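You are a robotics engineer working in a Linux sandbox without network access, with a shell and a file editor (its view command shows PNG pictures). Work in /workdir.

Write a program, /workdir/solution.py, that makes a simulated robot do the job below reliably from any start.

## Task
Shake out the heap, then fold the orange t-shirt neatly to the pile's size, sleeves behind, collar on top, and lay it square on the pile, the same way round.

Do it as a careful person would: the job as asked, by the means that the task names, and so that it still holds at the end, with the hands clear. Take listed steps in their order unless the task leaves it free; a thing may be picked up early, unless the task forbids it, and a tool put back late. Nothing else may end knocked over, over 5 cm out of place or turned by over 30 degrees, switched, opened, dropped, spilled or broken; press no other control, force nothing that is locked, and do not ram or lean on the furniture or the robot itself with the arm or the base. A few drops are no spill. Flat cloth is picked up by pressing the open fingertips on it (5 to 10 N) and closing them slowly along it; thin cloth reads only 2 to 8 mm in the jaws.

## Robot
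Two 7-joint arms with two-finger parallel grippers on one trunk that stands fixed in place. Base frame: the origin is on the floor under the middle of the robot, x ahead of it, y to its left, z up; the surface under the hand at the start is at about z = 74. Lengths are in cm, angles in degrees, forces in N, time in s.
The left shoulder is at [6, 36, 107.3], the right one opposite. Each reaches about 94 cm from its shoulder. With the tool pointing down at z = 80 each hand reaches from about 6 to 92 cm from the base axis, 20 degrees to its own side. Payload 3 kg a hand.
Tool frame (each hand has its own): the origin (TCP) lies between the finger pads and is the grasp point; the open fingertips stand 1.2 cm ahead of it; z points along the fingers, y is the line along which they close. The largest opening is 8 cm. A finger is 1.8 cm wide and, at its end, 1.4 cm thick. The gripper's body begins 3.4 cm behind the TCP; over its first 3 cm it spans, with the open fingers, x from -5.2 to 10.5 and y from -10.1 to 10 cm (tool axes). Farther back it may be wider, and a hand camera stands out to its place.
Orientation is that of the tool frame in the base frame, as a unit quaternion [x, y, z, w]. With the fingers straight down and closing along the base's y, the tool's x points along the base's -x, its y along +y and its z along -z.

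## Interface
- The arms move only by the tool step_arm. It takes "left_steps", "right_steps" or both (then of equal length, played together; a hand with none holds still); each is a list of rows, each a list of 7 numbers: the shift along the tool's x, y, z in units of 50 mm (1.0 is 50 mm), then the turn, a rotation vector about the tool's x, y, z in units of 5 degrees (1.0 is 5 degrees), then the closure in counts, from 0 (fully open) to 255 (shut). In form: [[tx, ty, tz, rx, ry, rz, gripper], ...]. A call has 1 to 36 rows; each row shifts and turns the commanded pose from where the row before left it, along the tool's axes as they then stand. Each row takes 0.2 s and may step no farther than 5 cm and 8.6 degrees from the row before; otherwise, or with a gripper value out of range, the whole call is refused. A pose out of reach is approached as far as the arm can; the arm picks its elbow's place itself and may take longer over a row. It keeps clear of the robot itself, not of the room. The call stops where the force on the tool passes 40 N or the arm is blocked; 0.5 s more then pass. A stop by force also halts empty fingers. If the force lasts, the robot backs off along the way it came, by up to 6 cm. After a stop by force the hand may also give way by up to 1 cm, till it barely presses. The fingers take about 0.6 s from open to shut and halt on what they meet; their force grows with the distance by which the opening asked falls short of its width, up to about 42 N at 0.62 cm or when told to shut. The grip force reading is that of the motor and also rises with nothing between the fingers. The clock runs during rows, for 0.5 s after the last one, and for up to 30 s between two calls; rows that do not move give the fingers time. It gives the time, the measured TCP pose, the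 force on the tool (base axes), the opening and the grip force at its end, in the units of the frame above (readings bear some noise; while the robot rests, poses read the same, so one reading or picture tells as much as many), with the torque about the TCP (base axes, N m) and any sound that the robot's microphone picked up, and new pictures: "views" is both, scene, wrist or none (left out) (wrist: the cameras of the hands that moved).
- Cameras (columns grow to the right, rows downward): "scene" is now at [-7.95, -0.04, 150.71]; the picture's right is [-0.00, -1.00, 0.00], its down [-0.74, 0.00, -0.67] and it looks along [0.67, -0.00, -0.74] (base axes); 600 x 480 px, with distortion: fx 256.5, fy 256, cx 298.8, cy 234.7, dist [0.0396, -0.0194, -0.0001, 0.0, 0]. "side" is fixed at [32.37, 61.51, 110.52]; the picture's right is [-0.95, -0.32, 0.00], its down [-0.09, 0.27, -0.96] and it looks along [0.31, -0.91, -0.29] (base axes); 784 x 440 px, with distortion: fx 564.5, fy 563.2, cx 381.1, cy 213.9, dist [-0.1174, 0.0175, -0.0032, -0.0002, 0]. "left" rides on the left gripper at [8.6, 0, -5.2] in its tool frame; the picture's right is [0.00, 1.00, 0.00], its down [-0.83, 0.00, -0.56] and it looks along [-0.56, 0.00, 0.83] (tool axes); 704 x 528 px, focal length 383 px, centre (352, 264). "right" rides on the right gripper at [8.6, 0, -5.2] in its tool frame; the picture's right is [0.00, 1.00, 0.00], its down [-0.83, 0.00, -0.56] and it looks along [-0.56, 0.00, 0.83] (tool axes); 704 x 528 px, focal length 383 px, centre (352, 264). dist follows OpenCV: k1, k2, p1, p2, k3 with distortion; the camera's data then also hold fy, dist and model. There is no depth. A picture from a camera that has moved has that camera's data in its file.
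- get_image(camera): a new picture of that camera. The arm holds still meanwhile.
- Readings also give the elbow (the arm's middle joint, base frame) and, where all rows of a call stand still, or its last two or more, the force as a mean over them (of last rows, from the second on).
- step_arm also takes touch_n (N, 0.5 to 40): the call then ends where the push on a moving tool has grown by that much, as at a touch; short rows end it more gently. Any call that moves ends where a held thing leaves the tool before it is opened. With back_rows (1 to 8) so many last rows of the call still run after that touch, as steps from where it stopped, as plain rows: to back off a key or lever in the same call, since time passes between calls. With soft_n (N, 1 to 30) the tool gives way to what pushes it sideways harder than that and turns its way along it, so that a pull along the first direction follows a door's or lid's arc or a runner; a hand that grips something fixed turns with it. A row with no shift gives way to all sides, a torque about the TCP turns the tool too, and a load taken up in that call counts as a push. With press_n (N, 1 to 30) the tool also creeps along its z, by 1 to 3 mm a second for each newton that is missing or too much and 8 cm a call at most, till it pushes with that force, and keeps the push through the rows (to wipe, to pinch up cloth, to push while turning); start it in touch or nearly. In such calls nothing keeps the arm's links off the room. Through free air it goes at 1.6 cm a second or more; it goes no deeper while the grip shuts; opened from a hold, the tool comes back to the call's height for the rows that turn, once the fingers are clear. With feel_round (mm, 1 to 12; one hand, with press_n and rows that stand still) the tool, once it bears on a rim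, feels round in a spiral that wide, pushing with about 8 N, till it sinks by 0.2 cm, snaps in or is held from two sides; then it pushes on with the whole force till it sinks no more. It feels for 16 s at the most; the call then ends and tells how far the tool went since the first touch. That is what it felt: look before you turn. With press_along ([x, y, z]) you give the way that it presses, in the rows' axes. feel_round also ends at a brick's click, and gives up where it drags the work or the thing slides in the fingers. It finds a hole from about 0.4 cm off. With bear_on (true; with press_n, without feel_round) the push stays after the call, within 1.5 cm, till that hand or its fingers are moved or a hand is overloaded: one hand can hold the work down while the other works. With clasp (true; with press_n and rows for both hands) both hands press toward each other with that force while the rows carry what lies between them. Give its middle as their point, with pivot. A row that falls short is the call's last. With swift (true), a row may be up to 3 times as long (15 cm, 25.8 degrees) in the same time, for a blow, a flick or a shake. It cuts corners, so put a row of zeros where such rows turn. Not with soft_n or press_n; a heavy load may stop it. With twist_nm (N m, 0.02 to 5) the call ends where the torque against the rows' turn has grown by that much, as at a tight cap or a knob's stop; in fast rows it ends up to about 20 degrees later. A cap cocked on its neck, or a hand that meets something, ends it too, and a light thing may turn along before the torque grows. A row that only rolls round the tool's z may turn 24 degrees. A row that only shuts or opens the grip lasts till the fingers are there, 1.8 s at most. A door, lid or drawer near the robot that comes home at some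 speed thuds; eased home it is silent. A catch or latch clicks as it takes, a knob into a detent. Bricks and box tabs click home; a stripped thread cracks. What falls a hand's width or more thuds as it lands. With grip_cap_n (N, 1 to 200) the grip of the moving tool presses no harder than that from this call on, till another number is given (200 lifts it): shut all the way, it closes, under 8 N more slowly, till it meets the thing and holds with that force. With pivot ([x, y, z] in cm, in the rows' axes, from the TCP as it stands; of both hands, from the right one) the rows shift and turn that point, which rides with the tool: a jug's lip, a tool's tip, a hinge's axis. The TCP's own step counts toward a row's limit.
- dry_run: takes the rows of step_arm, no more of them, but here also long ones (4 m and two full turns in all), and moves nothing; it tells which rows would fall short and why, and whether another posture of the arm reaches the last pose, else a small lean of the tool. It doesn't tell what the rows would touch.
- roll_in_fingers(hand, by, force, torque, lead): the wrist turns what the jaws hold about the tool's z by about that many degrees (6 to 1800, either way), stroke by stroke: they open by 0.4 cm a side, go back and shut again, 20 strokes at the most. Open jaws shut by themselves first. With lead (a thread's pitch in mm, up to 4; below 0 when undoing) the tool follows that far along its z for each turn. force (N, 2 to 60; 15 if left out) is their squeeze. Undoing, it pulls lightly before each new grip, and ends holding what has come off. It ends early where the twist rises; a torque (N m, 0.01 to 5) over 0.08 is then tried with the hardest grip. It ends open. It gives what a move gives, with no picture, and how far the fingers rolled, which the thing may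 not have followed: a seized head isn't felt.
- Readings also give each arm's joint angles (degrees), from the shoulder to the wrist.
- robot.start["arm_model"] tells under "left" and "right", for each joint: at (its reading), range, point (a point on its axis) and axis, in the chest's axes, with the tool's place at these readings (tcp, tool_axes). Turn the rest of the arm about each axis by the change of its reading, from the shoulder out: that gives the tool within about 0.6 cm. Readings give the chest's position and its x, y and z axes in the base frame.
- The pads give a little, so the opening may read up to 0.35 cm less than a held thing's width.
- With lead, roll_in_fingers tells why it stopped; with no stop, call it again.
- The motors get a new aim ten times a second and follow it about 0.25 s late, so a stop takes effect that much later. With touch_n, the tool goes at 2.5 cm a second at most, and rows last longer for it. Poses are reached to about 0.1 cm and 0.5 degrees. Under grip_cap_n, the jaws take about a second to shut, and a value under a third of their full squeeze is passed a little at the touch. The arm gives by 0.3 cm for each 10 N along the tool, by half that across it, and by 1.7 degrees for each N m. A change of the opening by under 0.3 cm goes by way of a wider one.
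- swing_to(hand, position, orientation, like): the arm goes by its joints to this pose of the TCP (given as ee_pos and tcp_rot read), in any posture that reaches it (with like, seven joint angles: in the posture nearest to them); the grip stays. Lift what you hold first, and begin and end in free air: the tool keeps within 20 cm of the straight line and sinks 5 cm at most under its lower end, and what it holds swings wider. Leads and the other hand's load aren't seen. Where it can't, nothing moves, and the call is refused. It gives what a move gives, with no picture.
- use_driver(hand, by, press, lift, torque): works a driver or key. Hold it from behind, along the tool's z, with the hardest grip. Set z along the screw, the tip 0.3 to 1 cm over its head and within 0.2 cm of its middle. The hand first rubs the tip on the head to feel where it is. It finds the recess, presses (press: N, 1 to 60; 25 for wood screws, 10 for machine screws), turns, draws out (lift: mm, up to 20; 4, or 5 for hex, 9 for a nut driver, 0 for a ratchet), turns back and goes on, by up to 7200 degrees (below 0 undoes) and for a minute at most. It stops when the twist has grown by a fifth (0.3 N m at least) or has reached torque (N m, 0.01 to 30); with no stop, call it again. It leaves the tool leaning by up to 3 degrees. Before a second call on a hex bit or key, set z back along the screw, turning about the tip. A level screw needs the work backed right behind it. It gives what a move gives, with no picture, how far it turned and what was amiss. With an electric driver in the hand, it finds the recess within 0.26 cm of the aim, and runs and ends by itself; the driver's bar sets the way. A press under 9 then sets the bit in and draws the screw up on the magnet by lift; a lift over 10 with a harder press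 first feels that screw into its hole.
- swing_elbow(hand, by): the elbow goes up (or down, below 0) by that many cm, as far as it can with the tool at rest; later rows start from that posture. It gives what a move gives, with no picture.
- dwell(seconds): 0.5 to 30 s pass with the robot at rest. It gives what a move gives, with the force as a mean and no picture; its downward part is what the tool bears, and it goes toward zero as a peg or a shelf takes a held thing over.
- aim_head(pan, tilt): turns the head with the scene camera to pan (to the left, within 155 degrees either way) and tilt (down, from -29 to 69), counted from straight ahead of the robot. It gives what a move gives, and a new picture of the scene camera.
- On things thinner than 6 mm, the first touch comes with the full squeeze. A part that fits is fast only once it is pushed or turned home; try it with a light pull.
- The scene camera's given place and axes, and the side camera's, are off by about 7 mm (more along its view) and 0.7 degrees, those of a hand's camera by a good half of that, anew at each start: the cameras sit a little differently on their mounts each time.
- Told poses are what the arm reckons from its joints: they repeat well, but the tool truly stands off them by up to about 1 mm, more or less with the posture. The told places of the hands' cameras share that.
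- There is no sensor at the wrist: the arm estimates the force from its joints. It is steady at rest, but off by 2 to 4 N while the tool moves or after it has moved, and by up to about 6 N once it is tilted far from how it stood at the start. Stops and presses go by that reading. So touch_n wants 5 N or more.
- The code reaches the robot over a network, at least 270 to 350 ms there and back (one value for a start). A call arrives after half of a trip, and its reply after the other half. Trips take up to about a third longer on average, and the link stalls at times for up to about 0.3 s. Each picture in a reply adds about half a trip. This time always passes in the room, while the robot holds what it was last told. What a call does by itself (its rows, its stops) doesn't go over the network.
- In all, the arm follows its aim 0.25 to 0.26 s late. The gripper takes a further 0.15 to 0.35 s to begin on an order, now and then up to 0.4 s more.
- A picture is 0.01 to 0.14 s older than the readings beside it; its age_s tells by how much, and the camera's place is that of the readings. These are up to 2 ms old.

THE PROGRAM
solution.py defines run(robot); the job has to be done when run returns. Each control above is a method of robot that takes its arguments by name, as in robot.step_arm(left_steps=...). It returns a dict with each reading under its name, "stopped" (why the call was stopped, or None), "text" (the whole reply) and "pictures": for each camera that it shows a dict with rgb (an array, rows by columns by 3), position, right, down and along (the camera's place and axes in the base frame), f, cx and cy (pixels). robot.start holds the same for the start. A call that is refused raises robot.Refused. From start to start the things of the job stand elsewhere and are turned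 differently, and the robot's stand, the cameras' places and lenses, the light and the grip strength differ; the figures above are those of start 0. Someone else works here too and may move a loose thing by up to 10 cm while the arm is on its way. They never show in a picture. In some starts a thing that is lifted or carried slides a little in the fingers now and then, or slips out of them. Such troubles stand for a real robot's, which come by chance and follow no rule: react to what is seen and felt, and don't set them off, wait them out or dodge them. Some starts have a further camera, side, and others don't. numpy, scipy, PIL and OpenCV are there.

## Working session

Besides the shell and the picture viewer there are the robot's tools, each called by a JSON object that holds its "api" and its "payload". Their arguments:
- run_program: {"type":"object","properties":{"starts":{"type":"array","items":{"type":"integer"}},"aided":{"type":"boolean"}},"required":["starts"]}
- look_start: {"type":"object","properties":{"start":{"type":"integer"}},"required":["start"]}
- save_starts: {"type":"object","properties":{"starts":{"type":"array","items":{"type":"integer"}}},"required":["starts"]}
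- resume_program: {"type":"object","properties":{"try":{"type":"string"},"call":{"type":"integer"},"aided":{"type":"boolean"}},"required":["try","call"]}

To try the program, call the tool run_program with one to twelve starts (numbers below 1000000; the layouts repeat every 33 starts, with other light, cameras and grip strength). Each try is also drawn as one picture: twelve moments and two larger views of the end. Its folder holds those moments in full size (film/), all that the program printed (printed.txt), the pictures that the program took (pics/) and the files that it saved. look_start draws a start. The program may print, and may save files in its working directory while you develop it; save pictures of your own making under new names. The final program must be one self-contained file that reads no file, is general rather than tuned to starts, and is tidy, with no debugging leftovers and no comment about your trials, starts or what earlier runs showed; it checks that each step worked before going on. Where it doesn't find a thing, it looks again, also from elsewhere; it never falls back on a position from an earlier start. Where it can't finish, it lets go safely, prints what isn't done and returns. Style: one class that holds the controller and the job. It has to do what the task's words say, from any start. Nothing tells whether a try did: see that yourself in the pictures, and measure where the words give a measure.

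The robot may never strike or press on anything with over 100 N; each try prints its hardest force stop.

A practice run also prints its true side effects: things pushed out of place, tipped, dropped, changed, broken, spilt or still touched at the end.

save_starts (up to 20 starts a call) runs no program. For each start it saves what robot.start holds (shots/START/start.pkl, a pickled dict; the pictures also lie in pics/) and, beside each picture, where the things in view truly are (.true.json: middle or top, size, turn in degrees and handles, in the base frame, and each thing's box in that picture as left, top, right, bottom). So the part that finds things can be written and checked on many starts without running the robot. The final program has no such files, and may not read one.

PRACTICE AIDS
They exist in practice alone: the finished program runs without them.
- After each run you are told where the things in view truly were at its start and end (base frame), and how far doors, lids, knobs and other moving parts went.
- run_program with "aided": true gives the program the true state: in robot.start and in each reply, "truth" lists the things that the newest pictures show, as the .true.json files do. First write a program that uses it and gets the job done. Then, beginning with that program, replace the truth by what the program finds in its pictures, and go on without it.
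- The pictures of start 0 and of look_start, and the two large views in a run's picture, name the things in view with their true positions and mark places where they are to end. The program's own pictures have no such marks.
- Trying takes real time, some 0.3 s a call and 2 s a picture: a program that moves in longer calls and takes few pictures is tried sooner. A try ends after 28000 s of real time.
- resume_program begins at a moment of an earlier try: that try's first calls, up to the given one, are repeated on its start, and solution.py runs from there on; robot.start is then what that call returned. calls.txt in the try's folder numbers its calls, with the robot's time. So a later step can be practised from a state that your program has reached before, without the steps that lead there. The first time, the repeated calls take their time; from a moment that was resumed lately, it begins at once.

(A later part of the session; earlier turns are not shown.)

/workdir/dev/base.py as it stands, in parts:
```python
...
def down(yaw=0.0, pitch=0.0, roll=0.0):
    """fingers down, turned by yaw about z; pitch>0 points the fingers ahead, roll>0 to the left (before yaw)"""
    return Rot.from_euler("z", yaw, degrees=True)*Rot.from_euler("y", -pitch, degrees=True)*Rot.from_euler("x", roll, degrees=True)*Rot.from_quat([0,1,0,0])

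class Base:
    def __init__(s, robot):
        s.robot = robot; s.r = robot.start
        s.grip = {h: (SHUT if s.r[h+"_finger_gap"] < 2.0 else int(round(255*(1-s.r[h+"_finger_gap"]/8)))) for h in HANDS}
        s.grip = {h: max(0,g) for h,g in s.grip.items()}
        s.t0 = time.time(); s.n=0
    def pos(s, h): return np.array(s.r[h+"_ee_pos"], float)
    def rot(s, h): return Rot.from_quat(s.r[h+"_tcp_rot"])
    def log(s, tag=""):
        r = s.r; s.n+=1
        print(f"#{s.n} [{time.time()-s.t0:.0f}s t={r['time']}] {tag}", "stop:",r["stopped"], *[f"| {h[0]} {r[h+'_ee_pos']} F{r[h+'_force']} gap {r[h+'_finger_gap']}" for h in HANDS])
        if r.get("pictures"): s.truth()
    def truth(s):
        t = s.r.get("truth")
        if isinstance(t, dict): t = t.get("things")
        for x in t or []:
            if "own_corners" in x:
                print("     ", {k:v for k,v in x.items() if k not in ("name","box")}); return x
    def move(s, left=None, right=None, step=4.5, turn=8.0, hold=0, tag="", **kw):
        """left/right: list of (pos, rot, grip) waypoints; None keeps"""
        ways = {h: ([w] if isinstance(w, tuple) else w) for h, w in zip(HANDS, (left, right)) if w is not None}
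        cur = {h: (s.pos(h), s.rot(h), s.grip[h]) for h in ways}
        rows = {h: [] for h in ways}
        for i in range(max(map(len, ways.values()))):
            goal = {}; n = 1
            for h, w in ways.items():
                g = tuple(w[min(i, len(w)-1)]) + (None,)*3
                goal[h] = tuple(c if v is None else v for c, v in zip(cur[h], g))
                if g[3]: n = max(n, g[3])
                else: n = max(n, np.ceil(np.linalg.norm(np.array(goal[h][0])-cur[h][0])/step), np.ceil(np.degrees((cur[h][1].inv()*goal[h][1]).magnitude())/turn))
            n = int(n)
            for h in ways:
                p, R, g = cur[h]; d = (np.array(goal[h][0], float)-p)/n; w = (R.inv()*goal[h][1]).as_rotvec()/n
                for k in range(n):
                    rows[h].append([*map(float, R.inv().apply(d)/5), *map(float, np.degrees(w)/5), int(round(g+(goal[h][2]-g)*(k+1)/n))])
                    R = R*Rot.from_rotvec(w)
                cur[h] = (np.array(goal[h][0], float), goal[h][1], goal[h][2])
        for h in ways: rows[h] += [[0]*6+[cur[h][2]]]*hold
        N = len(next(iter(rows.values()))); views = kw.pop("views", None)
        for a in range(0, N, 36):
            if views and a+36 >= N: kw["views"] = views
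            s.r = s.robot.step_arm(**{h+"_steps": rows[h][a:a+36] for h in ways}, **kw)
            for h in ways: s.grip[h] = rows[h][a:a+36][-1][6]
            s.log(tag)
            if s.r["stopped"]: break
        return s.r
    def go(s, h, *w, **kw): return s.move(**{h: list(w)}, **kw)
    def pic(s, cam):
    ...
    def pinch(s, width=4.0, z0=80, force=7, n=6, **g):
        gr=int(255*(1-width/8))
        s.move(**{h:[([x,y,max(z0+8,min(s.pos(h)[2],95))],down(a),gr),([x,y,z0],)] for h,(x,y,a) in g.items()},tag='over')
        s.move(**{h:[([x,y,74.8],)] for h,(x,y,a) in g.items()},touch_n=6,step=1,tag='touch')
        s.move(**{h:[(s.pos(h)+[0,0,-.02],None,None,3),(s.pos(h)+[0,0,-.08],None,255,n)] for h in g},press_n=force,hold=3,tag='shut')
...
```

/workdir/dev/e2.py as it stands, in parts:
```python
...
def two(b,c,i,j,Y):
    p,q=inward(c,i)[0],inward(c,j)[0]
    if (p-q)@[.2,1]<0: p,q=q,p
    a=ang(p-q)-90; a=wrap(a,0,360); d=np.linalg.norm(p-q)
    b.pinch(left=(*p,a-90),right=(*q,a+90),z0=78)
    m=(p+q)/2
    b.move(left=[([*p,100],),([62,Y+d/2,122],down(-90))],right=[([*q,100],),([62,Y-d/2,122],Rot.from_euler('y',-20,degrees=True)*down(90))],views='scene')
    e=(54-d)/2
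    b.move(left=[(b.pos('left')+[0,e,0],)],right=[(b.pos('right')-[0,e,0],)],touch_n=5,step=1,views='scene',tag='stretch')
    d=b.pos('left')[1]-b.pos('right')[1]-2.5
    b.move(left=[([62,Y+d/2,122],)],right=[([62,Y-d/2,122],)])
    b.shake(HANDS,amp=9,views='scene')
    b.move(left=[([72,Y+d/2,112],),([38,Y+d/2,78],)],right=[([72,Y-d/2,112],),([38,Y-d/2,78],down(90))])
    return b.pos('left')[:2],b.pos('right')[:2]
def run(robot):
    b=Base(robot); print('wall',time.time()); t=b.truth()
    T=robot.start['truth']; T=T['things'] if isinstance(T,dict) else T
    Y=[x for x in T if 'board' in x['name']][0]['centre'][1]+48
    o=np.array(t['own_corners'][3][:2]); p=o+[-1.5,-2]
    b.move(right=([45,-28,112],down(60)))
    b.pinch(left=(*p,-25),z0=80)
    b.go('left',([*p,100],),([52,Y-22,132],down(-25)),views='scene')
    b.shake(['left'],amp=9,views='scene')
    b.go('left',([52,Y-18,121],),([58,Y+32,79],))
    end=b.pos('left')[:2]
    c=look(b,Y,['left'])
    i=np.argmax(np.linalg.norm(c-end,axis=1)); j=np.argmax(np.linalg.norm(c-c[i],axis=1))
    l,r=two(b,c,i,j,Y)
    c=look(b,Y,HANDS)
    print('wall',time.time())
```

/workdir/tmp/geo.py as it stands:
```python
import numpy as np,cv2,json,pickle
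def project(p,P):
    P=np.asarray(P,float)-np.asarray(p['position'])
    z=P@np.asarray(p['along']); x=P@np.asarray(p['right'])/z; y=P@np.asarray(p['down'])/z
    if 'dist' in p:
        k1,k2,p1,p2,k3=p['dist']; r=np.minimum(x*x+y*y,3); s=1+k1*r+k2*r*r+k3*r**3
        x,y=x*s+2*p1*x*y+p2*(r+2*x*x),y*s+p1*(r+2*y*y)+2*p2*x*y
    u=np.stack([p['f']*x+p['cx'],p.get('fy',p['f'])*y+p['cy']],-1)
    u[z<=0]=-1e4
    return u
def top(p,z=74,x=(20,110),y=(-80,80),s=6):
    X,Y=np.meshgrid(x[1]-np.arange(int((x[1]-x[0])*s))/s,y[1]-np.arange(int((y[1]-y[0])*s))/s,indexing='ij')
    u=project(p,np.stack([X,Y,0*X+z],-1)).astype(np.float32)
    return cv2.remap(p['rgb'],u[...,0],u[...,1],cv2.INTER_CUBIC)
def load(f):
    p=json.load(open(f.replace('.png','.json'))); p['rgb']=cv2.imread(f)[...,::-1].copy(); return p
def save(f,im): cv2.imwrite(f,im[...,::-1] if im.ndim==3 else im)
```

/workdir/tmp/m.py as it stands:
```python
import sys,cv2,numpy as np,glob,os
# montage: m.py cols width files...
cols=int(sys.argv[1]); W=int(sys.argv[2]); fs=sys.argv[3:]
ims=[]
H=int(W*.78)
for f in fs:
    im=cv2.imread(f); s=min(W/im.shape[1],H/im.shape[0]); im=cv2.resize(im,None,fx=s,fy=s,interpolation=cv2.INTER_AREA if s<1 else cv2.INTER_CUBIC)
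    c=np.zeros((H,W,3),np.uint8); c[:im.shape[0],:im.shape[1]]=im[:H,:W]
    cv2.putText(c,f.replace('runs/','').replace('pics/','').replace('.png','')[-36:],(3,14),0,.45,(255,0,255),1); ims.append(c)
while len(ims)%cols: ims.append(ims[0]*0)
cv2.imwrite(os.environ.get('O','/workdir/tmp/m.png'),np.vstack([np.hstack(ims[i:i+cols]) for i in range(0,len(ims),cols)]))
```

{"api": "run_program", "payload": {"starts": [0,1,5,13,18,29], "aided": true}}

```text
start 0: the program crashed; ended at 29 s after 7 calls; force stops 0; side effects: class tee is still touched; picture: runs/007_start0/film.png
truly, at the start (base frame, cm): orange painting t-shirt middle [63.2, 6.9, 76.2], its own corners (two of the hem, then the upper outer ends) [[58.2, 4.5, 74.3], [63.6, 7.5, 74.2], [66.6, 0.8, 74.1], [58.5, 18.3, 74.2]], the middle of its top edge [67.7, 10.5, 74.2], 22% lying open; folded orange t-shirt middle [63.5, -30.5, 78.1], turned -83.0 degrees; folded orange t-shirt middle [64.6, -29.6, 76.0], turned -86.0 degrees; shirt pile board middle [63.9, -30.0, 74.5], turned -85.0 degrees
truly, at the end (base frame, cm): orange painting t-shirt middle [58.7, 32.9, 75.8], its own corners (two of the hem, then the upper outer ends) [[56.4, 33.9, 74.2], [55.7, 19.8, 74.2], [58.6, 12.1, 74.1], [58.7, 50.7, 77.0]], the middle of its top edge [64.8, 27.7, 74.1], 32% lying open; folded orange t-shirt middle [63.5, -30.5, 78.1], turned -83.0 degrees; folded orange t-shirt middle [64.6, -29.6, 76.0], turned -86.0 degrees; shirt pile board middle [63.9, -30.0, 74.5], turned -85.0 degrees
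l changed by as much as was asked; the commanded pose now lies on the row's line, as far along as the tool got | l [57.09, 16.23, 75.8] F[1.5, -0.6, 2.5] gap 4.03 | r [44.98, -28.06, 111.99] F[1.4, -0.6, 1.3] gap 8.0
#4 [58s t=17.7] shut stop: None | l [57.17, 16.18, 75.77] F[1.0, 0.4, 7.0] gap 0.61 | r [44.98, -28.06, 111.98] F[-1.0, 1.3, -0.7] gap 8.0
#5 [76s t=21.5]  stop: None | l [51.99, -3.94, 131.89] F[2.2, -1.3, -1.0] gap 0.38 | r [45.0, -28.03, 111.98] F[-1.3, -0.1, 0.7] gap 8.0
      {'centre': [53.7, -7.2, 114.0], 'corners': [[43.9, -7.0, 111.1], [52.2, -17.4, 100.1], [62.8, -4.4, 102.9], [50.3, 0.0, 126.7]], 'top_z': 131.7, 'own_corners': [[51.6, -1.7, 112.4], [52.4, -6.5, 98.3], [55.7, -12.9, 93.1], [52.8, -3.5, 129.7]], 'lies_open': 0.14, 'neck': [58.3, -2.3, 107.6]}
#6 [89s t=24.6] shake stop: None | l [52.01, -3.94, 131.8] F[1.8, -0.6, -1.5] gap 0.38 | r [45.0, -28.07, 111.98] F[0.4, 1.1, 0.0] gap 8.0
      {'centre': [53.9, -6.1, 113.8], 'corners': [[44.5, -2.2, 112.0], [46.6, -11.4, 103.8], [63.0, -5.1, 103.4], [61.4, -1.7, 112.8]], 'top_z': 131.6, 'own_corners': [[52.3, -0.4, 112.6], [52.8, -4.0, 98.1], [56.7, -9.9, 92.5], [52.8, -3.5, 129.7]], 'lies_open': 0.13, 'neck': [59.0, -1.5, 107.7]}
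#7 [108s t=29.1]  stop: None | l [57.88, 50.13, 79.18] F[1.4, -1.0, 1.8] gap 0.38 | r [44.98, -28.09, 111.99] F[-2.0, -1.2, -1.3] gap 8.0
Traceback (most recent call last):
  File "solution.py", line 131, in run
    c=look(b,Y,['left'])
  File "solution.py", line 103, in look
    b.move(left=[*([(None,None,130,1),(b.pos('left')+[0,0,.1],None,None,2),(b.pos('left')+[0,0,10],)] if 'left' in first else [()]*3),([55,Y,124],down(0,-25),0)],
    ~~~~~~^^^^^^^^^^^^^^^^^^^^^^^^^^^^^^^^^^^^^^^^^^^^^^^^^^^^^^^^^^^^^^^^^^^^^^^^^^^^^^^^^^^^^^^^^^^^^^^^^^^^^^^^^^^^^^^^^^^^^^^^^^^^^^^^^^^^^^^^^^^^^^^^^^^^^^^^
  File "solution.py", line 40, in move
    if g[3]: n = max(n, g[3])
       ~^^^
IndexError: tuple index out of range

start 1: the program crashed; ended at 28 s after 7 calls; force stops 0; side effects: none; picture: runs/007_start1/film.png
truly, at the start (base frame, cm): orange painting t-shirt middle [60.0, 1.5, 76.2], its own corners (two of the hem, then the upper outer ends) [[55.0, -1.0, 74.3], [60.4, 2.1, 74.2], [63.5, -4.6, 74.1], [55.2, 12.9, 74.2]], the middle of its top edge [64.5, 5.2, 74.2], 22% lying open; folded orange t-shirt middle [57.4, -38.6, 78.1], turned -75.0 degrees; folded orange t-shirt middle [58.4, -37.3, 76.0], turned -78.0 degrees; shirt pile board middle [57.8, -38.0, 74.5], turned -77.0 degrees
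truly, at the end (base frame, cm): orange painting t-shirt middle [53.2, 1.0, 76.2], its own corners (two of the hem, then the upper outer ends) [[48.9, 8.6, 74.2], [58.4, 10.7, 74.2], [63.3, -4.3, 74.1], [50.4, -1.3, 80.6]], the middle of its top edge [57.6, 9.0, 75.7], 26% lying open; folded orange t-shirt middle [57.4, -38.6, 78.1], turned -75.0 degrees; folded orange t-shirt middle [58.4, -37.3, 76.0], turned -78.0 degrees; shirt pile board middle [57.8, -38.0, 74.5], turned -77.0 degrees
 row's line, as far along as the tool got | l [53.73, 10.82, 75.78] F[-1.3, 0.7, 3.5] gap 4.01 | r [44.94, -27.98, 111.96] F[-1.0, 1.1, 1.3] gap 8.0
#4 [49s t=17.4] shut stop: None | l [53.77, 10.81, 75.74] F[-1.2, -1.7, 7.1] gap 0.72 | r [44.95, -27.99, 111.96] F[-2.5, -0.6, 1.0] gap 8.0
#5 [66s t=20.4]  stop: stopped in row 11 (left hand): the held thing left the tool; the commanded pose is now the measured one | l [53.01, 1.79, 112.37] F[-1.2, -2.2, 0.4] gap 0.0 | r [44.95, -28.14, 111.9] F[-1.7, 0.1, 0.6] gap 8.0
      {'centre': [53.3, 0.9, 76.2], 'corners': [[45.8, 7.4, 74.2], [39.6, -5.5, 75.8], [63.8, -5.4, 74.8], [65.8, 5.9, 74.1]], 'top_z': 80.8, 'own_corners': [[48.9, 8.6, 74.2], [58.4, 10.7, 74.2], [63.3, -4.3, 74.1], [50.5, -1.3, 80.6]], 'lies_open': 0.26, 'neck': [57.6, 9.0, 75.7]}
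#6 [70s t=23.1] shake stop: None | l [53.0, 1.99, 112.36] F[-0.5, -0.9, -1.1] gap 0.0 | r [44.95, -27.99, 111.98] F[-1.7, 0.0, 2.8] gap 8.0
      {'centre': [53.2, 1.0, 76.2], 'corners': [[45.8, 7.4, 74.2], [39.6, -5.5, 75.7], [63.8, -5.4, 74.8], [65.8, 5.9, 74.1]], 'top_z': 80.8, 'own_corners': [[48.9, 8.6, 74.2], [58.4, 10.7, 74.2], [63.3, -4.3, 74.1], [50.4, -1.3, 80.6]], 'lies_open': 0.26, 'neck': [57.6, 9.0, 75.7]}
#7 [72s t=27.8]  stop: None | l [57.89, 41.99, 79.08] F[-0.4, -1.1, -0.7] gap 0.0 | r [44.92, -28.02, 111.96] F[-0.8, 1.2, -0.4] gap 8.0
Traceback (most recent call last):
  File "solution.py", line 131, in run
    c=look(b,Y,['left'])
  File "solution.py", line 103, in look
    b.move(left=[*([(None,None,130,1),(b.pos('left')+[0,0,.1],None,None,2),(b.pos('left')+[0,0,10],)] if 'left' in first else [()]*3),([55,Y,124],down(0,-25),0)],
    ~~~~~~^^^^^^^^^^^^^^^^^^^^^^^^^^^^^^^^^^^^^^^^^^^^^^^^^^^^^^^^^^^^^^^^^^^^^^^^^^^^^^^^^^^^^^^^^^^^^^^^^^^^^^^^^^^^^^^^^^^^^^^^^^^^^^^^^^^^^^^^^^^^^^^^^^^^^^^^
  File "solution.py", line 40, in move
    if g[3]: n = max(n, g[3])
       ~^^^
IndexError: tuple index out of range

start 5: the program crashed; ended at 29 s after 7 calls; force stops 0; side effects: class tee is still touched; picture: runs/007_start5/film.png
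truly, at the start (base frame, cm): orange painting t-shirt middle [63.1, -0.5, 76.2], its own corners (two of the hem, then the upper outer ends) [[58.2, -3.1, 74.3], [63.5, 0.1, 74.2], [66.8, -6.5, 74.1], [58.1, 10.7, 74.2]], the middle of its top edge [67.5, 3.3, 74.2], 22% lying open; folded orange t-shirt middle [58.1, -31.9, 78.1], turned -94.0 degrees; folded orange t-shirt middle [59.1, -32.0, 76.0], turned -96.0 degrees; shirt pile board middle [58.6, -31.5, 74.5], turned -95.0 degrees
truly, at the end (base frame, cm): orange painting t-shirt middle [59.5, 31.6, 75.9], its own corners (two of the hem, then the upper outer ends) [[56.6, 33.1, 75.0], [56.1, 18.4, 74.2], [62.4, 10.7, 74.1], [58.7, 48.8, 76.9]], the middle of its top edge [59.0, 29.5, 74.2], 32% lying open; folded orange t-shirt middle [58.1, -31.9, 78.1], turned -94.0 degrees; folded orange t-shirt middle [59.1, -32.0, 76.0], turned -96.0 degrees; shirt pile board middle [58.6, -31.5, 74.5], turned -95.0 degrees
 changed by as much as was asked; the commanded pose now lies on the row's line, as far along as the tool got | l [56.65, 8.73, 75.81] F[0.6, 1.3, 2.6] gap 4.01 | r [44.93, -27.97, 111.96] F[-0.9, -0.1, -0.6] gap 8.0
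#4 [45s t=16.8] shut stop: None | l [56.66, 8.7, 75.76] F[1.3, -1.3, 7.0] gap 0.65 | r [44.93, -27.98, 111.95] F[-0.6, -0.6, -1.4] gap 8.0
#5 [63s t=20.5]  stop: None | l [52.18, -5.63, 131.64] F[1.2, -0.8, 0.6] gap 0.49 | r [44.95, -27.95, 111.95] F[-0.2, 0.1, -1.3] gap 8.0
      {'centre': [54.4, -8.5, 114.5], 'corners': [[44.4, -11.8, 114.6], [54.9, -18.0, 99.9], [60.6, -5.6, 99.5], [50.5, -1.1, 129.1]], 'top_z': 132.0, 'own_corners': [[49.4, -5.2, 114.5], [52.9, -8.1, 99.1], [58.4, -13.7, 93.5], [52.9, -5.3, 129.4]], 'lies_open': 0.13, 'neck': [53.1, -2.7, 107.0]}
#6 [79s t=23.9] shake stop: None | l [52.16, -5.66, 131.59] F[1.3, 1.8, 0.5] gap 0.47 | r [44.94, -27.98, 111.96] F[-1.0, -0.4, -1.3] gap 8.0
      {'centre': [54.8, -7.6, 114.4], 'corners': [[45.4, -10.6, 113.1], [54.8, -16.2, 99.7], [62.0, -3.5, 99.0], [50.3, -1.2, 129.2]], 'top_z': 132.0, 'own_corners': [[49.9, -4.4, 114.4], [53.8, -6.1, 99.0], [59.4, -11.7, 93.2], [52.9, -5.3, 129.4]], 'lies_open': 0.13, 'neck': [54.2, -1.9, 107.0]}
#7 [97s t=28.6]  stop: None | l [57.85, 48.4, 79.06] F[0.5, -1.3, 1.2] gap 0.47 | r [44.92, -28.0, 111.96] F[-0.6, -0.5, -0.4] gap 8.0
Traceback (most recent call last):
  File "solution.py", line 131, in run
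    c=look(b,Y,['left'])
  File "solution.py", line 103, in look
    b.move(left=[*([(None,None,130,1),(b.pos('left')+[0,0,.1],None,None,2),(b.pos('left')+[0,0,10],)] if 'left' in first else [()]*3),([55,Y,124],down(0,-25),0)],
    ~~~~~~^^^^^^^^^^^^^^^^^^^^^^^^^^^^^^^^^^^^^^^^^^^^^^^^^^^^^^^^^^^^^^^^^^^^^^^^^^^^^^^^^^^^^^^^^^^^^^^^^^^^^^^^^^^^^^^^^^^^^^^^^^^^^^^^^^^^^^^^^^^^^^^^^^^^^^^^
  File "solution.py", line 40, in move
    if g[3]: n = max(n, g[3])
       ~^^^
IndexError: tuple index out of range

start 13: the program crashed; ended at 24 s after 7 calls; force stops 0; side effects: class tee is still touched; picture: runs/007_start13/film.png
truly, at the start (base frame, cm): orange painting t-shirt middle [69.5, 0.9, 76.2], its own corners (two of the hem, then the upper outer ends) [[64.7, -1.9, 74.3], [69.8, 1.5, 74.2], [73.4, -4.9, 74.1], [63.9, 11.9, 74.2]], the middle of its top edge [73.7, 4.9, 74.2], 22% lying open; folded orange t-shirt middle [65.7, -36.0, 78.1], turned -70.0 degrees; folded orange t-shirt middle [66.6, -35.0, 76.0], turned -73.0 degrees; shirt pile board middle [66.1, -35.4, 74.5], turned -71.0 degrees
truly, at the end (base frame, cm): orange painting t-shirt middle [55.0, -11.4, 111.4], its own corners (two of the hem, then the upper outer ends) [[49.4, -7.9, 111.8], [53.7, -9.4, 96.4], [60.4, -14.4, 90.4], [52.7, -8.8, 127.0]], the middle of its top edge [52.3, -8.0, 103.4], 13% lying open; folded orange t-shirt middle [65.7, -36.0, 78.1], turned -70.0 degrees; folded orange t-shirt middle [66.6, -35.0, 76.0], turned -73.0 degrees; shirt pile board middle [66.1, -35.4, 74.5], turned -71.0 degrees
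changed by as much as was asked; the commanded pose now lies on the row's line, as far along as the tool got | l [62.49, 9.83, 75.78] F[1.6, -0.8, 3.7] gap 3.96 | r [44.96, -28.01, 111.99] F[-0.5, 0.8, 1.3] gap 7.99
#4 [42s t=16.4] shut stop: None | l [62.41, 9.88, 75.73] F[1.8, -0.2, 6.4] gap 0.59 | r [44.96, -28.01, 111.99] F[-0.4, 0.8, 1.7] gap 7.99
#5 [65s t=20.8]  stop: None | l [52.02, -9.68, 131.36] F[0.7, 0.3, 0.3] gap 0.33 | r [44.94, -28.03, 111.97] F[0.0, 1.3, 0.8] gap 7.99
      {'centre': [54.3, -11.6, 113.8], 'corners': [[45.4, -16.7, 114.0], [55.6, -20.8, 99.6], [59.9, -6.4, 98.3], [47.2, -5.9, 126.8]], 'top_z': 131.7, 'own_corners': [[48.9, -8.0, 114.3], [52.6, -9.7, 98.8], [58.9, -15.4, 92.8], [52.3, -8.7, 129.4]], 'lies_open': 0.13, 'neck': [51.4, -8.2, 105.9]}
#6 [72s t=22.8] shake stop: None | l [52.26, -9.86, 129.04] F[0.3, -0.4, -0.6] gap 0.33 | r [44.96, -28.04, 111.98] F[0.6, 1.4, 0.6] gap 7.99
      {'centre': [54.8, -11.6, 111.5], 'corners': [[45.9, -17.0, 111.7], [56.6, -20.3, 97.1], [60.8, -6.0, 96.2], [47.6, -5.8, 124.5]], 'top_z': 129.4, 'own_corners': [[49.1, -8.1, 112.0], [53.4, -9.8, 96.5], [59.9, -14.8, 90.5], [52.5, -8.8, 127.1]], 'lies_open': 0.13, 'neck': [52.0, -8.2, 103.6]}
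#7 [75s t=24.0]  stop: None | l [52.38, -9.76, 128.95] F[2.3, -0.5, 0.7] gap 0.33 | r [44.96, -28.01, 111.98] F[0.6, 1.2, 0.3] gap 7.99
Traceback (most recent call last):
  File "solution.py", line 131, in run
    c=look(b,Y,['left'])
  File "solution.py", line 103, in look
    b.move(left=[*([(None,None,130,1),(b.pos('left')+[0,0,.1],None,None,2),(b.pos('left')+[0,0,10],)] if 'left' in first else [()]*3),([55,Y,124],down(0,-25),0)],
    ~~~~~~^^^^^^^^^^^^^^^^^^^^^^^^^^^^^^^^^^^^^^^^^^^^^^^^^^^^^^^^^^^^^^^^^^^^^^^^^^^^^^^^^^^^^^^^^^^^^^^^^^^^^^^^^^^^^^^^^^^^^^^^^^^^^^^^^^^^^^^^^^^^^^^^^^^^^^^^
  File "solution.py", line 40, in move
    if g[3]: n = max(n, g[3])
       ~^^^
IndexError: tuple index out of range

start 18: the program crashed; ended at 28 s after 7 calls; force stops 0; side effects: class tee is still touched; picture: runs/007_start18/film.png
truly, at the start (base frame, cm): orange painting t-shirt middle [61.9, -4.6, 76.2], its own corners (two of the hem, then the upper outer ends) [[57.4, -7.7, 74.3], [62.2, -3.9, 74.2], [66.2, -10.1, 74.1], [55.7, 6.0, 74.2]], the middle of its top edge [65.9, -0.3, 74.2], 22% lying open; folded orange t-shirt middle [56.4, -36.2, 78.1], turned -116.0 degrees; folded orange t-shirt middle [57.3, -35.8, 76.0], turned -119.0 degrees; shirt pile board middle [57.0, -36.0, 74.5], turned -118.0 degrees
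truly, at the end (base frame, cm): orange painting t-shirt middle [58.9, 26.7, 75.7], its own corners (two of the hem, then the upper outer ends) [[56.7, 30.5, 74.1], [55.4, 11.8, 75.0], [58.9, 4.4, 74.5], [58.9, 44.6, 77.1]], the middle of its top edge [62.9, 21.6, 74.1], 35% lying open; folded orange t-shirt middle [56.4, -36.2, 78.1], turned -116.0 degrees; folded orange t-shirt middle [57.3, -35.8, 76.0], turned -119.0 degrees; shirt pile board middle [57.0, -36.0, 74.5], turned -118.0 degrees
l changed by as much as was asked; the commanded pose now lies on the row's line, as far along as the tool got | l [54.31, 4.04, 75.76] F[0.8, 0.7, 3.8] gap 3.99 | r [44.98, -27.99, 112.03] F[-0.7, -0.9, 0.7] gap 8.0
#4 [26s t=12.3] shut stop: None | l [54.27, 4.04, 75.72] F[2.3, 0.3, 6.5] gap 0.34 | r [44.99, -28.0, 112.03] F[-0.5, -1.0, -0.2] gap 8.0
#5 [46s t=16.4]  stop: None | l [52.36, -9.72, 131.18] F[0.8, -0.5, 0.6] gap 0.32 | r [45.0, -28.0, 112.02] F[-0.5, -1.3, -0.5] gap 8.0
      {'centre': [55.2, -11.3, 113.5], 'corners': [[45.1, -12.6, 113.3], [53.9, -19.7, 98.6], [63.6, -9.5, 97.5], [54.9, -4.8, 101.5]], 'top_z': 131.3, 'own_corners': [[49.3, -6.5, 114.4], [54.2, -8.5, 98.3], [59.9, -16.5, 92.2], [53.0, -9.1, 129.5]], 'lies_open': 0.13, 'neck': [55.4, -5.3, 106.4]}
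#6 [77s t=22.8] shake stop: None | l [52.33, -9.75, 131.18] F[0.4, 0.2, 1.1] gap 0.32 | r [45.0, -27.98, 112.02] F[-1.3, -2.9, -0.7] gap 8.0
      {'centre': [54.9, -11.3, 113.4], 'corners': [[45.2, -13.3, 113.2], [54.1, -20.3, 98.6], [62.6, -9.1, 97.2], [54.1, -4.9, 101.5]], 'top_z': 131.3, 'own_corners': [[49.1, -6.6, 114.4], [53.5, -8.8, 98.2], [59.4, -16.4, 92.0], [53.0, -9.1, 129.5]], 'lies_open': 0.13, 'neck': [54.9, -5.4, 106.3]}
#7 [97s t=27.7]  stop: None | l [58.22, 43.91, 78.94] F[0.0, -0.3, 2.1] gap 0.32 | r [44.99, -28.02, 112.02] F[0.2, -1.4, -0.4] gap 8.0
Traceback (most recent call last):
  File "solution.py", line 131, in run
    c=look(b,Y,['left'])
  File "solution.py", line 103, in look
    b.move(left=[*([(None,None,130,1),(b.pos('left')+[0,0,.1],None,None,2),(b.pos('left')+[0,0,10],)] if 'left' in first else [()]*3),([55,Y,124],down(0,-25),0)],
    ~~~~~~^^^^^^^^^^^^^^^^^^^^^^^^^^^^^^^^^^^^^^^^^^^^^^^^^^^^^^^^^^^^^^^^^^^^^^^^^^^^^^^^^^^^^^^^^^^^^^^^^^^^^^^^^^^^^^^^^^^^^^^^^^^^^^^^^^^^^^^^^^^^^^^^^^^^^^^^
  File "solution.py", line 40, in move
    if g[3]: n = max(n, g[3])
       ~^^^
IndexError: tuple index out of range

start 29: the program crashed; ended at 24 s after 7 calls; force stops 0; side effects: class tee is still touched; picture: runs/007_start29/film.png
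truly, at the start (base frame, cm): orange painting t-shirt middle [66.8, -9.0, 76.2], its own corners (two of the hem, then the upper outer ends) [[61.8, -11.4, 74.3], [67.2, -8.4, 74.2], [70.1, -15.2, 74.1], [62.3, 2.5, 74.2]], the middle of its top edge [71.3, -5.5, 74.2], 22% lying open; folded orange t-shirt middle [68.5, -48.6, 78.1], turned -84.0 degrees; folded orange t-shirt middle [69.7, -47.8, 76.0], turned -87.0 degrees; shirt pile board middle [68.9, -48.0, 74.5], turned -86.0 degrees
truly, at the end (base frame, cm): orange painting t-shirt middle [56.0, -17.8, 103.9], its own corners (two of the hem, then the upper outer ends) [[51.2, -15.7, 103.0], [52.9, -17.2, 88.4], [60.9, -21.0, 82.7], [54.7, -15.8, 120.3]], the middle of its top edge [57.0, -11.6, 97.0], 13% lying open
as much as was asked; the commanded pose now lies on the row's line, as far along as the tool got | l [60.9, 0.36, 75.75] F[-0.2, 0.1, 2.5] gap 3.98 | r [45.0, -28.06, 112.04] F[0.2, 0.4, -1.0] gap 8.0
#4 [33s t=13.3] shut stop: None | l [60.88, 0.36, 75.7] F[1.5, -1.5, 6.8] gap 0.34 | r [44.99, -28.06, 112.04] F[0.1, 1.0, -0.5] gap 8.0
#5 [53s t=17.4]  stop: None | l [54.54, -15.85, 122.63] F[0.6, 0.5, -0.4] gap 0.34 | r [45.01, -28.06, 112.03] F[-0.5, -0.3, 0.3] gap 8.0
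      {'centre': [56.6, -17.2, 104.8], 'corners': [[47.7, -20.4, 101.0], [59.9, -24.6, 84.5], [64.1, -9.3, 94.9], [51.0, -11.2, 119.7]], 'top_z': 122.5, 'own_corners': [[52.5, -14.2, 104.3], [54.4, -15.1, 89.8], [60.4, -22.9, 83.7], [55.2, -15.3, 120.7]], 'lies_open': 0.13, 'neck': [59.1, -10.8, 97.7]}
#6 [73s t=23.0] shake stop: None | l [54.47, -15.86, 122.54] F[0.5, 0.7, -0.1] gap 0.32 | r [45.01, -28.06, 112.02] F[0.0, -1.1, -0.7] gap 8.0
      {'centre': [56.5, -17.1, 104.2], 'corners': [[51.1, -11.0, 119.7], [48.7, -21.4, 98.9], [62.3, -22.0, 84.2], [62.9, -10.2, 93.8]], 'top_z': 121.9, 'own_corners': [[51.7, -15.1, 103.3], [53.4, -16.5, 88.7], [61.8, -19.9, 83.0], [55.2, -15.4, 120.6]], 'lies_open': 0.12, 'neck': [57.6, -10.9, 97.4]}
#7 [77s t=24.3]  stop: None | l [54.05, -16.27, 122.22] F[1.0, -1.3, -1.1] gap 0.32 | r [45.03, -28.06, 112.02] F[-0.1, -0.3, -0.5] gap 8.0
Traceback (most recent call last):
  File "solution.py", line 131, in run
    c=look(b,Y,['left'])
  File "solution.py", line 103, in look
    b.move(left=[*([(None,None,130,1),(b.pos('left')+[0,0,.1],None,None,2),(b.pos('left')+[0,0,10],)] if 'left' in first else [()]*3),([55,Y,124],down(0,-25),0)],
    ~~~~~~^^^^^^^^^^^^^^^^^^^^^^^^^^^^^^^^^^^^^^^^^^^^^^^^^^^^^^^^^^^^^^^^^^^^^^^^^^^^^^^^^^^^^^^^^^^^^^^^^^^^^^^^^^^^^^^^^^^^^^^^^^^^^^^^^^^^^^^^^^^^^^^^^^^^^^^^
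  File "solution.py", line 40, in move
    if g[3]: n = max(n, g[3])
       ~^^^
IndexError: tuple index out of range
```

```bash
cd /workdir; grep wall runs/*/printed.txt
```

```text
runs/007_start0/printed.txt:wall 1798032736.9596627
runs/007_start1/printed.txt:wall 1798032737.884275
runs/007_start13/printed.txt:wall 1798032735.2242203
runs/007_start18/printed.txt:wall 1798032738.0234125
runs/007_start29/printed.txt:wall 1798032737.6485758
runs/007_start5/printed.txt:wall 1798032735.9159517
```

```bash
cd /workdir && python3 - <<'E'
s=open('dev/base.py').read()
s=s.replace("(None,)*3","(None,)*4")
s=s.replace("class Base:",'''_print=print
def print(*a):
    with open("log.txt","a") as f: _print(*a,file=f)
def reach(h,p,yaw,grip=None):
    v=np.array(p,float)-[6,36 if h=="left" else -36,107.3]; r=np.hypot(*v[:2])
    for t in np.radians(np.arange(0,56,2.)):
        if np.hypot(r-20.7*np.sin(t)-8.8*np.cos(t),v[2]+20.7*np.cos(t)-8.8*np.sin(t))<68: break
    return (np.array(p,float),Rot.from_rotvec(t*np.array([v[1],-v[0],0])/r)*down(yaw),grip)
def run(robot):
    import traceback
    try: main(robot)
    except Exception as e: print(traceback.format_exc()); _print("EXC",repr(e)[:200])
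class Base:''')
s=s.replace('''            if s.r["stopped"]: break
''','''            if s.r["stopped"]: break
        if not s.r["stopped"] and "press_n" not in kw and any(np.linalg.norm(s.pos(h)-cur[h][0])>1.5 for h in ways): print("SHORT",s.r["text"].split("head pan")[-1])
''')
s=s.replace('"stop:",r["stopped"],','"stop:",str(r["stopped"])[11:75],')
s=s.replace('''[([x,y,max(z0+8,min(s.pos(h)[2],95))],down(a),gr),([x,y,z0],)]''','''[reach(h,[x,y,z0+9],a,gr),reach(h,[x,y,z0],a)]''')
s=s.replace('''if k not in ("name","box")''','''if k in ("own_corners","lies_open","neck","top_z")''')
open('dev/base.py','w').write(s)
s=open('dev/e2.py').read()
s=s.replace('def run(','def main(')
s=s.replace('''b.move(left=[([*p,100],),([62,Y+d/2,122],down(-90))],right=[([*q,100],),([62,Y-d/2,122],Rot.from_euler('y',-20,degrees=True)*down(90))],views='scene')''','''both=lambda x,z:[reach('left',[x,Y+d/2,z],-90),reach('right',[x,Y-d/2,z],90)]
    def way(*w,**kw): b.move(left=[a for a,_ in w],right=[a for _,a in w],**kw)
    way([([*p,90],),([*q,90],)],both(58,120),views='scene')''')
s=s.replace("b.move(left=[([62,Y+d/2,122],)],right=[([62,Y-d/2,122],)])","way(both(58,120))")
s=s.replace("b.move(left=[([72,Y+d/2,112],),([38,Y+d/2,78],)],right=[([72,Y-d/2,112],),([38,Y-d/2,78],down(90))])","way(both(78,112),both(39,78))")
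s=s.replace("([52,Y-22,132],down(-25))","reach('left',[52,Y-10,128],-25)").replace("([52,Y-18,121],),([58,Y+32,79],)","reach('left',[52,Y-22,116],-25),([58,Y+24,79],down(-25))")
open('dev/e2.py','w').write(s)
E
cat > tmp/mock.py <<'E'
import sys,pickle,json,runpy,numpy as np,os
from geo import load
from scipy.spatial.transform import Rotation as Rot
class Mock:
    class Refused(Exception): pass
    def __init__(s):
        s.start=pickle.load(open('/workdir/shots/0/start.pkl','rb')); s.start['truth']=json.load(open('/workdir/shots/0/pics/000_scene.true.json'))['things']; s.r=dict(s.start)
        s.P=dict(s.start['pictures']); s.P['left']=load('/workdir/runs/005_start0/pics/010_left.png')
    def step_arm(s,views=None,swift=False,**kw):
        r=s.r=dict(s.r); r['stopped']=None
        for h in('left','right'):
            rows=kw.get(h+'_steps')
            if rows is None: continue
            assert 1<=len(rows)<=36; json.dumps(rows)
            p=np.array(r[h+'_ee_pos']); R=Rot.from_quat(r[h+'_tcp_rot'])
            for w in rows:
                k=3 if swift else 1
                assert np.linalg.norm(w[:3])<=k and np.linalg.norm(w[3:6])*5<=8.6*k and 0<=w[6]<=255,w
                p=p+R.apply(w[:3])*5; R=R*Rot.from_rotvec(np.radians(w[3:6])*5)
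            if p[2]<75.4: p[2]=75.4
            r[h+'_ee_pos']=p.round(2).tolist(); r[h+'_tcp_rot']=R.as_quat().tolist(); r[h+'_finger_gap']=max(.3,round(8*(1-w[6]/255),2)); n=len(rows)
        r['time']=round(r['time']+n*.2+.9,1); r['pictures']=s.P if views else {}
        return r
    def get_image(s,camera): return {'pictures':{camera:s.P[camera]},'stopped':None,'text':''}
    def aim_head(s,**k): return {**s.r,'pictures':s.P}
    def dwell(s,**k): return s.r
if __name__=='__main__':
    if os.path.exists('log.txt'): os.remove('log.txt')
    runpy.run_path('/workdir/solution.py')['run'](Mock()); print(open('log.txt').read()[-400:])
E
cat dev/base.py dev/vis.py dev/e2.py > solution.py; cd tmp; python3 mock.py
```

```text
124.0] F[0.0, 0.0, 0.0] gap 8.0 | r [45.0, -28.0, 112.0] F[0.0, 0.0, 0.0] gap 8.0
#19 [0s t=54.5] pic left stop:  | l [55.0, 18.0, 124.0] F[0.0, 0.0, 0.0] gap 8.0 | r [45.0, -28.0, 112.0] F[0.0, 0.0, 0.0] gap 8.0
      {'top_z': 80.5, 'own_corners': [[58.2, 4.5, 74.3], [63.6, 7.5, 74.2], [66.6, 0.8, 74.1], [58.5, 18.3, 74.2]], 'lies_open': 0.22, 'neck': [67.7, 10.5, 74.2]}
wall 1798032894.0852742
```

{"api": "run_program", "payload": {"starts": [0,2,5,13,18,29,8,16], "aided": true}}

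```text
start 0: the program ran to its end; ended at 64 s after 19 calls; force stops 0; side effects: none; picture: runs/008_start0/film.png
truly, at the start (base frame, cm): orange painting t-shirt middle [63.2, 6.9, 76.2], its own corners (two of the hem, then the upper outer ends) [[58.2, 4.5, 74.3], [63.6, 7.5, 74.2], [66.6, 0.8, 74.1], [58.5, 18.3, 74.2]], the middle of its top edge [67.7, 10.5, 74.2], 22% lying open; folded orange t-shirt middle [63.5, -30.5, 78.1], turned -83.0 degrees; folded orange t-shirt middle [64.6, -29.6, 76.0], turned -86.0 degrees; shirt pile board middle [63.9, -30.0, 74.5], turned -85.0 degrees
truly, at the end (base frame, cm): orange painting t-shirt middle [48.4, 17.7, 74.7], its own corners (two of the hem, then the upper outer ends) [[68.4, 33.5, 74.3], [67.2, 1.0, 74.7], [38.7, -5.0, 74.5], [39.4, 41.1, 74.3]], the middle of its top edge [48.9, 17.8, 74.6], 68% lying open; folded orange t-shirt middle [63.5, -30.5, 78.1], turned -83.0 degrees; folded orange t-shirt middle [64.6, -29.6, 76.0], turned -86.0 degrees; shirt pile board middle [63.9, -30.0, 74.5], turned -85.0 degrees

start 2: the program ran to its end; ended at 59 s after 19 calls; force stops 0; side effects: none; picture: runs/008_start2/film.png
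truly, at the start (base frame, cm): orange painting t-shirt middle [58.7, -0.4, 76.2], its own corners (two of the hem, then the upper outer ends) [[53.8, -2.9, 74.3], [59.1, 0.2, 74.2], [62.2, -6.5, 74.1], [53.9, 10.9, 74.2]], the middle of its top edge [63.2, 3.3, 74.2], 22% lying open; folded orange t-shirt middle [55.5, -26.2, 78.1], turned -107.0 degrees; folded orange t-shirt middle [56.5, -26.1, 76.0], turned -110.0 degrees; shirt pile board middle [56.2, -26.0, 74.5], turned -108.0 degrees
truly, at the end (base frame, cm): orange painting t-shirt middle [47.6, 23.7, 74.5], its own corners (two of the hem, then the upper outer ends) [[67.7, 39.8, 74.2], [67.9, 8.2, 75.1], [38.9, -0.8, 75.8], [39.0, 48.1, 74.6]], the middle of its top edge [46.1, 23.3, 74.6], 74% lying open; folded orange t-shirt middle [55.5, -26.2, 78.1], turned -107.0 degrees; folded orange t-shirt middle [56.5, -26.1, 76.0], turned -110.0 degrees; shirt pile board middle [56.2, -26.0, 74.5], turned -108.0 degrees

start 5: the program ran to its end; ended at 70 s after 19 calls; force stops 0; side effects: none; picture: runs/008_start5/film.png
truly, at the start (base frame, cm): orange painting t-shirt middle [63.1, -0.5, 76.2], its own corners (two of the hem, then the upper outer ends) [[58.2, -3.1, 74.3], [63.5, 0.1, 74.2], [66.8, -6.5, 74.1], [58.1, 10.7, 74.2]], the middle of its top edge [67.5, 3.3, 74.2], 22% lying open; folded orange t-shirt middle [58.1, -31.9, 78.1], turned -94.0 degrees; folded orange t-shirt middle [59.1, -32.0, 76.0], turned -96.0 degrees; shirt pile board middle [58.6, -31.5, 74.5], turned -95.0 degrees
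truly, at the end (base frame, cm): orange painting t-shirt middle [44.0, 20.5, 74.9], its own corners (two of the hem, then the upper outer ends) [[55.0, 41.4, 74.8], [58.8, 11.8, 74.8], [38.7, -4.1, 74.1], [37.9, 38.5, 75.4]], the middle of its top edge [50.0, 16.3, 74.6], 54% lying open; folded orange t-shirt middle [58.1, -31.9, 78.1], turned -94.0 degrees; folded orange t-shirt middle [59.1, -32.0, 76.0], turned -96.0 degrees; shirt pile board middle [58.6, -31.5, 74.5], turned -95.0 degrees

start 13: the program ran to its end; ended at 70 s after 19 calls; force stops 0; side effects: none; picture: runs/008_start13/film.png
truly, at the start (base frame, cm): orange painting t-shirt middle [69.5, 0.9, 76.2], its own corners (two of the hem, then the upper outer ends) [[64.7, -1.9, 74.3], [69.8, 1.5, 74.2], [73.4, -4.9, 74.1], [63.9, 11.9, 74.2]], the middle of its top edge [73.7, 4.9, 74.2], 22% lying open; folded orange t-shirt middle [65.7, -36.0, 78.1], turned -70.0 degrees; folded orange t-shirt middle [66.6, -35.0, 76.0], turned -73.0 degrees; shirt pile board middle [66.1, -35.4, 74.5], turned -71.0 degrees
truly, at the end (base frame, cm): orange painting t-shirt middle [48.4, 12.7, 74.5], its own corners (two of the hem, then the upper outer ends) [[68.4, 28.7, 74.2], [68.7, -3.6, 74.6], [39.0, -11.0, 75.2], [39.2, 37.3, 74.6]], the middle of its top edge [47.2, 12.9, 74.6], 74% lying open; folded orange t-shirt middle [65.7, -36.0, 78.1], turned -70.0 degrees; folded orange t-shirt middle [66.6, -35.0, 76.0], turned -73.0 degrees; shirt pile board middle [66.1, -35.4, 74.5], turned -71.0 degrees

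start 18: the program ran to its end; ended at 62 s after 19 calls; force stops 0; side effects: none; picture: runs/008_start18/film.png
truly, at the start (base frame, cm): orange painting t-shirt middle [61.9, -4.6, 76.2], its own corners (two of the hem, then the upper outer ends) [[57.4, -7.7, 74.3], [62.2, -3.9, 74.2], [66.2, -10.1, 74.1], [55.7, 6.0, 74.2]], the middle of its top edge [65.9, -0.3, 74.2], 22% lying open; folded orange t-shirt middle [56.4, -36.2, 78.1], turned -116.0 degrees; folded orange t-shirt middle [57.3, -35.8, 76.0], turned -119.0 degrees; shirt pile board middle [57.0, -36.0, 74.5], turned -118.0 degrees
truly, at the end (base frame, cm): orange painting t-shirt middle [44.4, 17.2, 74.8], its own corners (two of the hem, then the upper outer ends) [[52.5, 39.9, 75.0], [60.9, 11.1, 74.2], [37.0, -9.7, 75.2], [38.7, 35.0, 75.7]], the middle of its top edge [49.3, 12.2, 74.5], 55% lying open; folded orange t-shirt middle [56.4, -36.2, 78.1], turned -116.0 degrees; folded orange t-shirt middle [57.3, -35.8, 76.0], turned -119.0 degrees; shirt pile board middle [57.0, -36.0, 74.5], turned -118.0 degrees

start 29: the program ran to its end; ended at 82 s after 19 calls; force stops 2, the hardest at 46 N; side effects: none; picture: runs/008_start29/film.png
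truly, at the start (base frame, cm): orange painting t-shirt middle [66.8, -9.0, 76.2], its own corners (two of the hem, then the upper outer ends) [[61.8, -11.4, 74.3], [67.2, -8.4, 74.2], [70.1, -15.2, 74.1], [62.3, 2.5, 74.2]], the middle of its top edge [71.3, -5.5, 74.2], 22% lying open; folded orange t-shirt middle [68.5, -48.6, 78.1], turned -84.0 degrees; folded orange t-shirt middle [69.7, -47.8, 76.0], turned -87.0 degrees; shirt pile board middle [68.9, -48.0, 74.5], turned -86.0 degrees
truly, at the end (base frame, cm): orange painting t-shirt middle [45.6, 2.1, 75.5], its own corners (two of the hem, then the upper outer ends) [[44.8, -19.5, 74.9], [55.2, -18.1, 74.9], [52.2, 18.2, 75.0], [46.2, 15.2, 74.1]], the middle of its top edge [38.9, 13.6, 76.0], 40% lying open

start 8: the program ran to its end; ended at 60 s after 19 calls; force stops 0; side effects: none; picture: runs/008_start8/film.png
truly, at the start (base frame, cm): orange painting t-shirt middle [66.5, 10.2, 76.2], its own corners (two of the hem, then the upper outer ends) [[61.9, 7.2, 74.3], [66.8, 10.8, 74.2], [70.6, 4.5, 74.1], [60.5, 21.0, 74.2]], the middle of its top edge [70.6, 14.3, 74.2], 22% lying open; folded orange t-shirt middle [62.7, -26.6, 78.1], turned -75.0 degrees; folded orange t-shirt middle [63.7, -25.4, 76.0], turned -78.0 degrees; shirt pile board middle [63.1, -26.1, 74.5], turned -76.0 degrees
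truly, at the end (base frame, cm): orange painting t-shirt middle [44.8, 26.0, 74.9], its own corners (two of the hem, then the upper outer ends) [[54.4, 42.7, 74.2], [58.0, 20.5, 74.2], [38.6, -1.0, 75.3], [39.4, 44.8, 74.7]], the middle of its top edge [49.6, 22.1, 74.6], 54% lying open; folded orange t-shirt middle [62.7, -26.6, 78.1], turned -75.0 degrees; folded orange t-shirt middle [63.7, -25.4, 76.0], turned -78.0 degrees; shirt pile board middle [63.1, -26.1, 74.5], turned -76.0 degrees

start 16: the program ran to its end; ended at 72 s after 19 calls; force stops 0; side effects: none; picture: runs/008_start16/film.png
truly, at the start (base frame, cm): orange painting t-shirt middle [65.0, 0.0, 76.2], its own corners (two of the hem, then the upper outer ends) [[60.1, -2.5, 74.3], [65.4, 0.6, 74.2], [68.5, -6.1, 74.1], [60.1, 11.3, 74.2]], the middle of its top edge [69.5, 3.7, 74.2], 22% lying open; folded orange t-shirt middle [59.7, -32.0, 78.1], turned -77.0 degrees; folded orange t-shirt middle [60.8, -30.7, 76.0], turned -80.0 degrees; shirt pile board middle [60.1, -31.4, 74.5], turned -79.0 degrees
truly, at the end (base frame, cm): orange painting t-shirt middle [48.6, 12.2, 75.0], its own corners (two of the hem, then the upper outer ends) [[69.3, 20.5, 74.2], [57.1, -1.9, 74.2], [42.4, -3.4, 74.1], [39.9, 35.3, 74.1]], the middle of its top edge [54.9, 14.5, 75.1], 53% lying open; folded orange t-shirt middle [59.7, -32.0, 78.1], turned -77.0 degrees; folded orange t-shirt middle [60.8, -30.7, 76.0], turned -80.0 degrees; shirt pile board middle [60.1, -31.4, 74.5], turned -79.0 degrees
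```

```bash
cd /workdir; grep -A1 SHORT runs/008*/log.txt | cut -c1-250 | head -20; grep -h stretch runs/008*/log.txt; ls runs/008_start0/pics/*png; python3 tmp/m.py 6 330 $(for d in runs/008*; do ls $d/pics/*.png | tail -5 | sed -n '1p;4p;5p'; done)
```

```text
runs/008_start29/log.txt:SHORT , tilt: [0.2, 47.3]
runs/008_start29/log.txt-stops so far: 2, the hardest at 46 N
--
runs/008_start29/log.txt:SHORT , tilt: [0.2, 47.3]
runs/008_start29/log.txt-stops so far: 2, the hardest at 46 N
#14 [238s t=49.5] stretch stop: row 5 (left hand): the force on the tool changed by as much as w | l [57.85, 40.93, 119.6] F[1.2, -0.3, 0.5] gap 0.38 | r [57.96, -5.11, 119.58] F[-0.8, -0.1, -0.5] gap 0.41
#14 [242s t=55.1] stretch stop: row 7 (right hand): the force on the tool changed by as much as  | l [58.05, 37.73, 119.63] F[1.2, -2.9, 1.3] gap 0.33 | r [57.91, -12.64, 119.67] F[-0.1, 4.5, 0.9] gap 0.37
#14 [283s t=56.8] stretch stop: row 11 (left hand): the force on the tool changed by as much as  | l [58.02, 35.37, 119.82] F[0.0, 0.3, -0.2] gap 0.46 | r [58.21, -2.25, 119.74] F[1.9, 0.0, 0.4] gap 0.37
#14 [223s t=47.2] stretch stop: row 5 (left hand): the force on the tool changed by as much as w | l [57.93, 34.53, 119.67] F[0.9, -3.7, 1.2] gap 0.67 | r [58.16, -10.52, 119.68] F[0.5, 0.5, -1.0] gap 0.34
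#14 [199s t=45.2] stretch stop: row 8 (right hand): the force on the tool changed by as much as  | l [57.96, 47.5, 119.7] F[1.9, -2.2, 0.4] gap 0.42 | r [58.09, -3.24, 119.68] F[0.1, 4.4, -0.5] gap 0.38
#14 [246s t=64.7] stretch stop: row 17 (left hand): the force on the tool changed by as much as  | l [75.03, 7.96, 89.66] F[-1.6, -3.7, -1.0] gap 0.43 | r [57.23, -26.84, 87.18] F[2.0, 1.9, -0.9] gap 0.43
#14 [258s t=55.5] stretch stop: row 5 (right hand): the force on the tool changed by as much as  | l [58.06, 38.33, 119.69] F[0.1, -3.4, 1.8] gap 0.78 | r [58.23, -5.47, 119.55] F[0.3, 2.6, -1.2] gap 0.46
#14 [189s t=46.4] stretch stop: row 5 (left hand): the force on the tool changed by as much as w | l [57.9, 45.13, 120.03] F[-0.6, -1.6, -0.1] gap 0.36 | r [58.02, -1.22, 119.89] F[-0.4, 3.1, -0.2] gap 0.34
runs/008_start0/pics/000_left.png
runs/008_start0/pics/000_right.png
runs/008_start0/pics/000_scene.png
runs/008_start0/pics/000_side.png
runs/008_start0/pics/007_scene.png
runs/008_start0/pics/008_scene.png
runs/008_start0/pics/012_left.png
runs/008_start0/pics/018_scene.png
runs/008_start0/pics/019_scene.png
runs/008_start0/pics/021_scene.png
runs/008_start0/pics/025_left.png
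```

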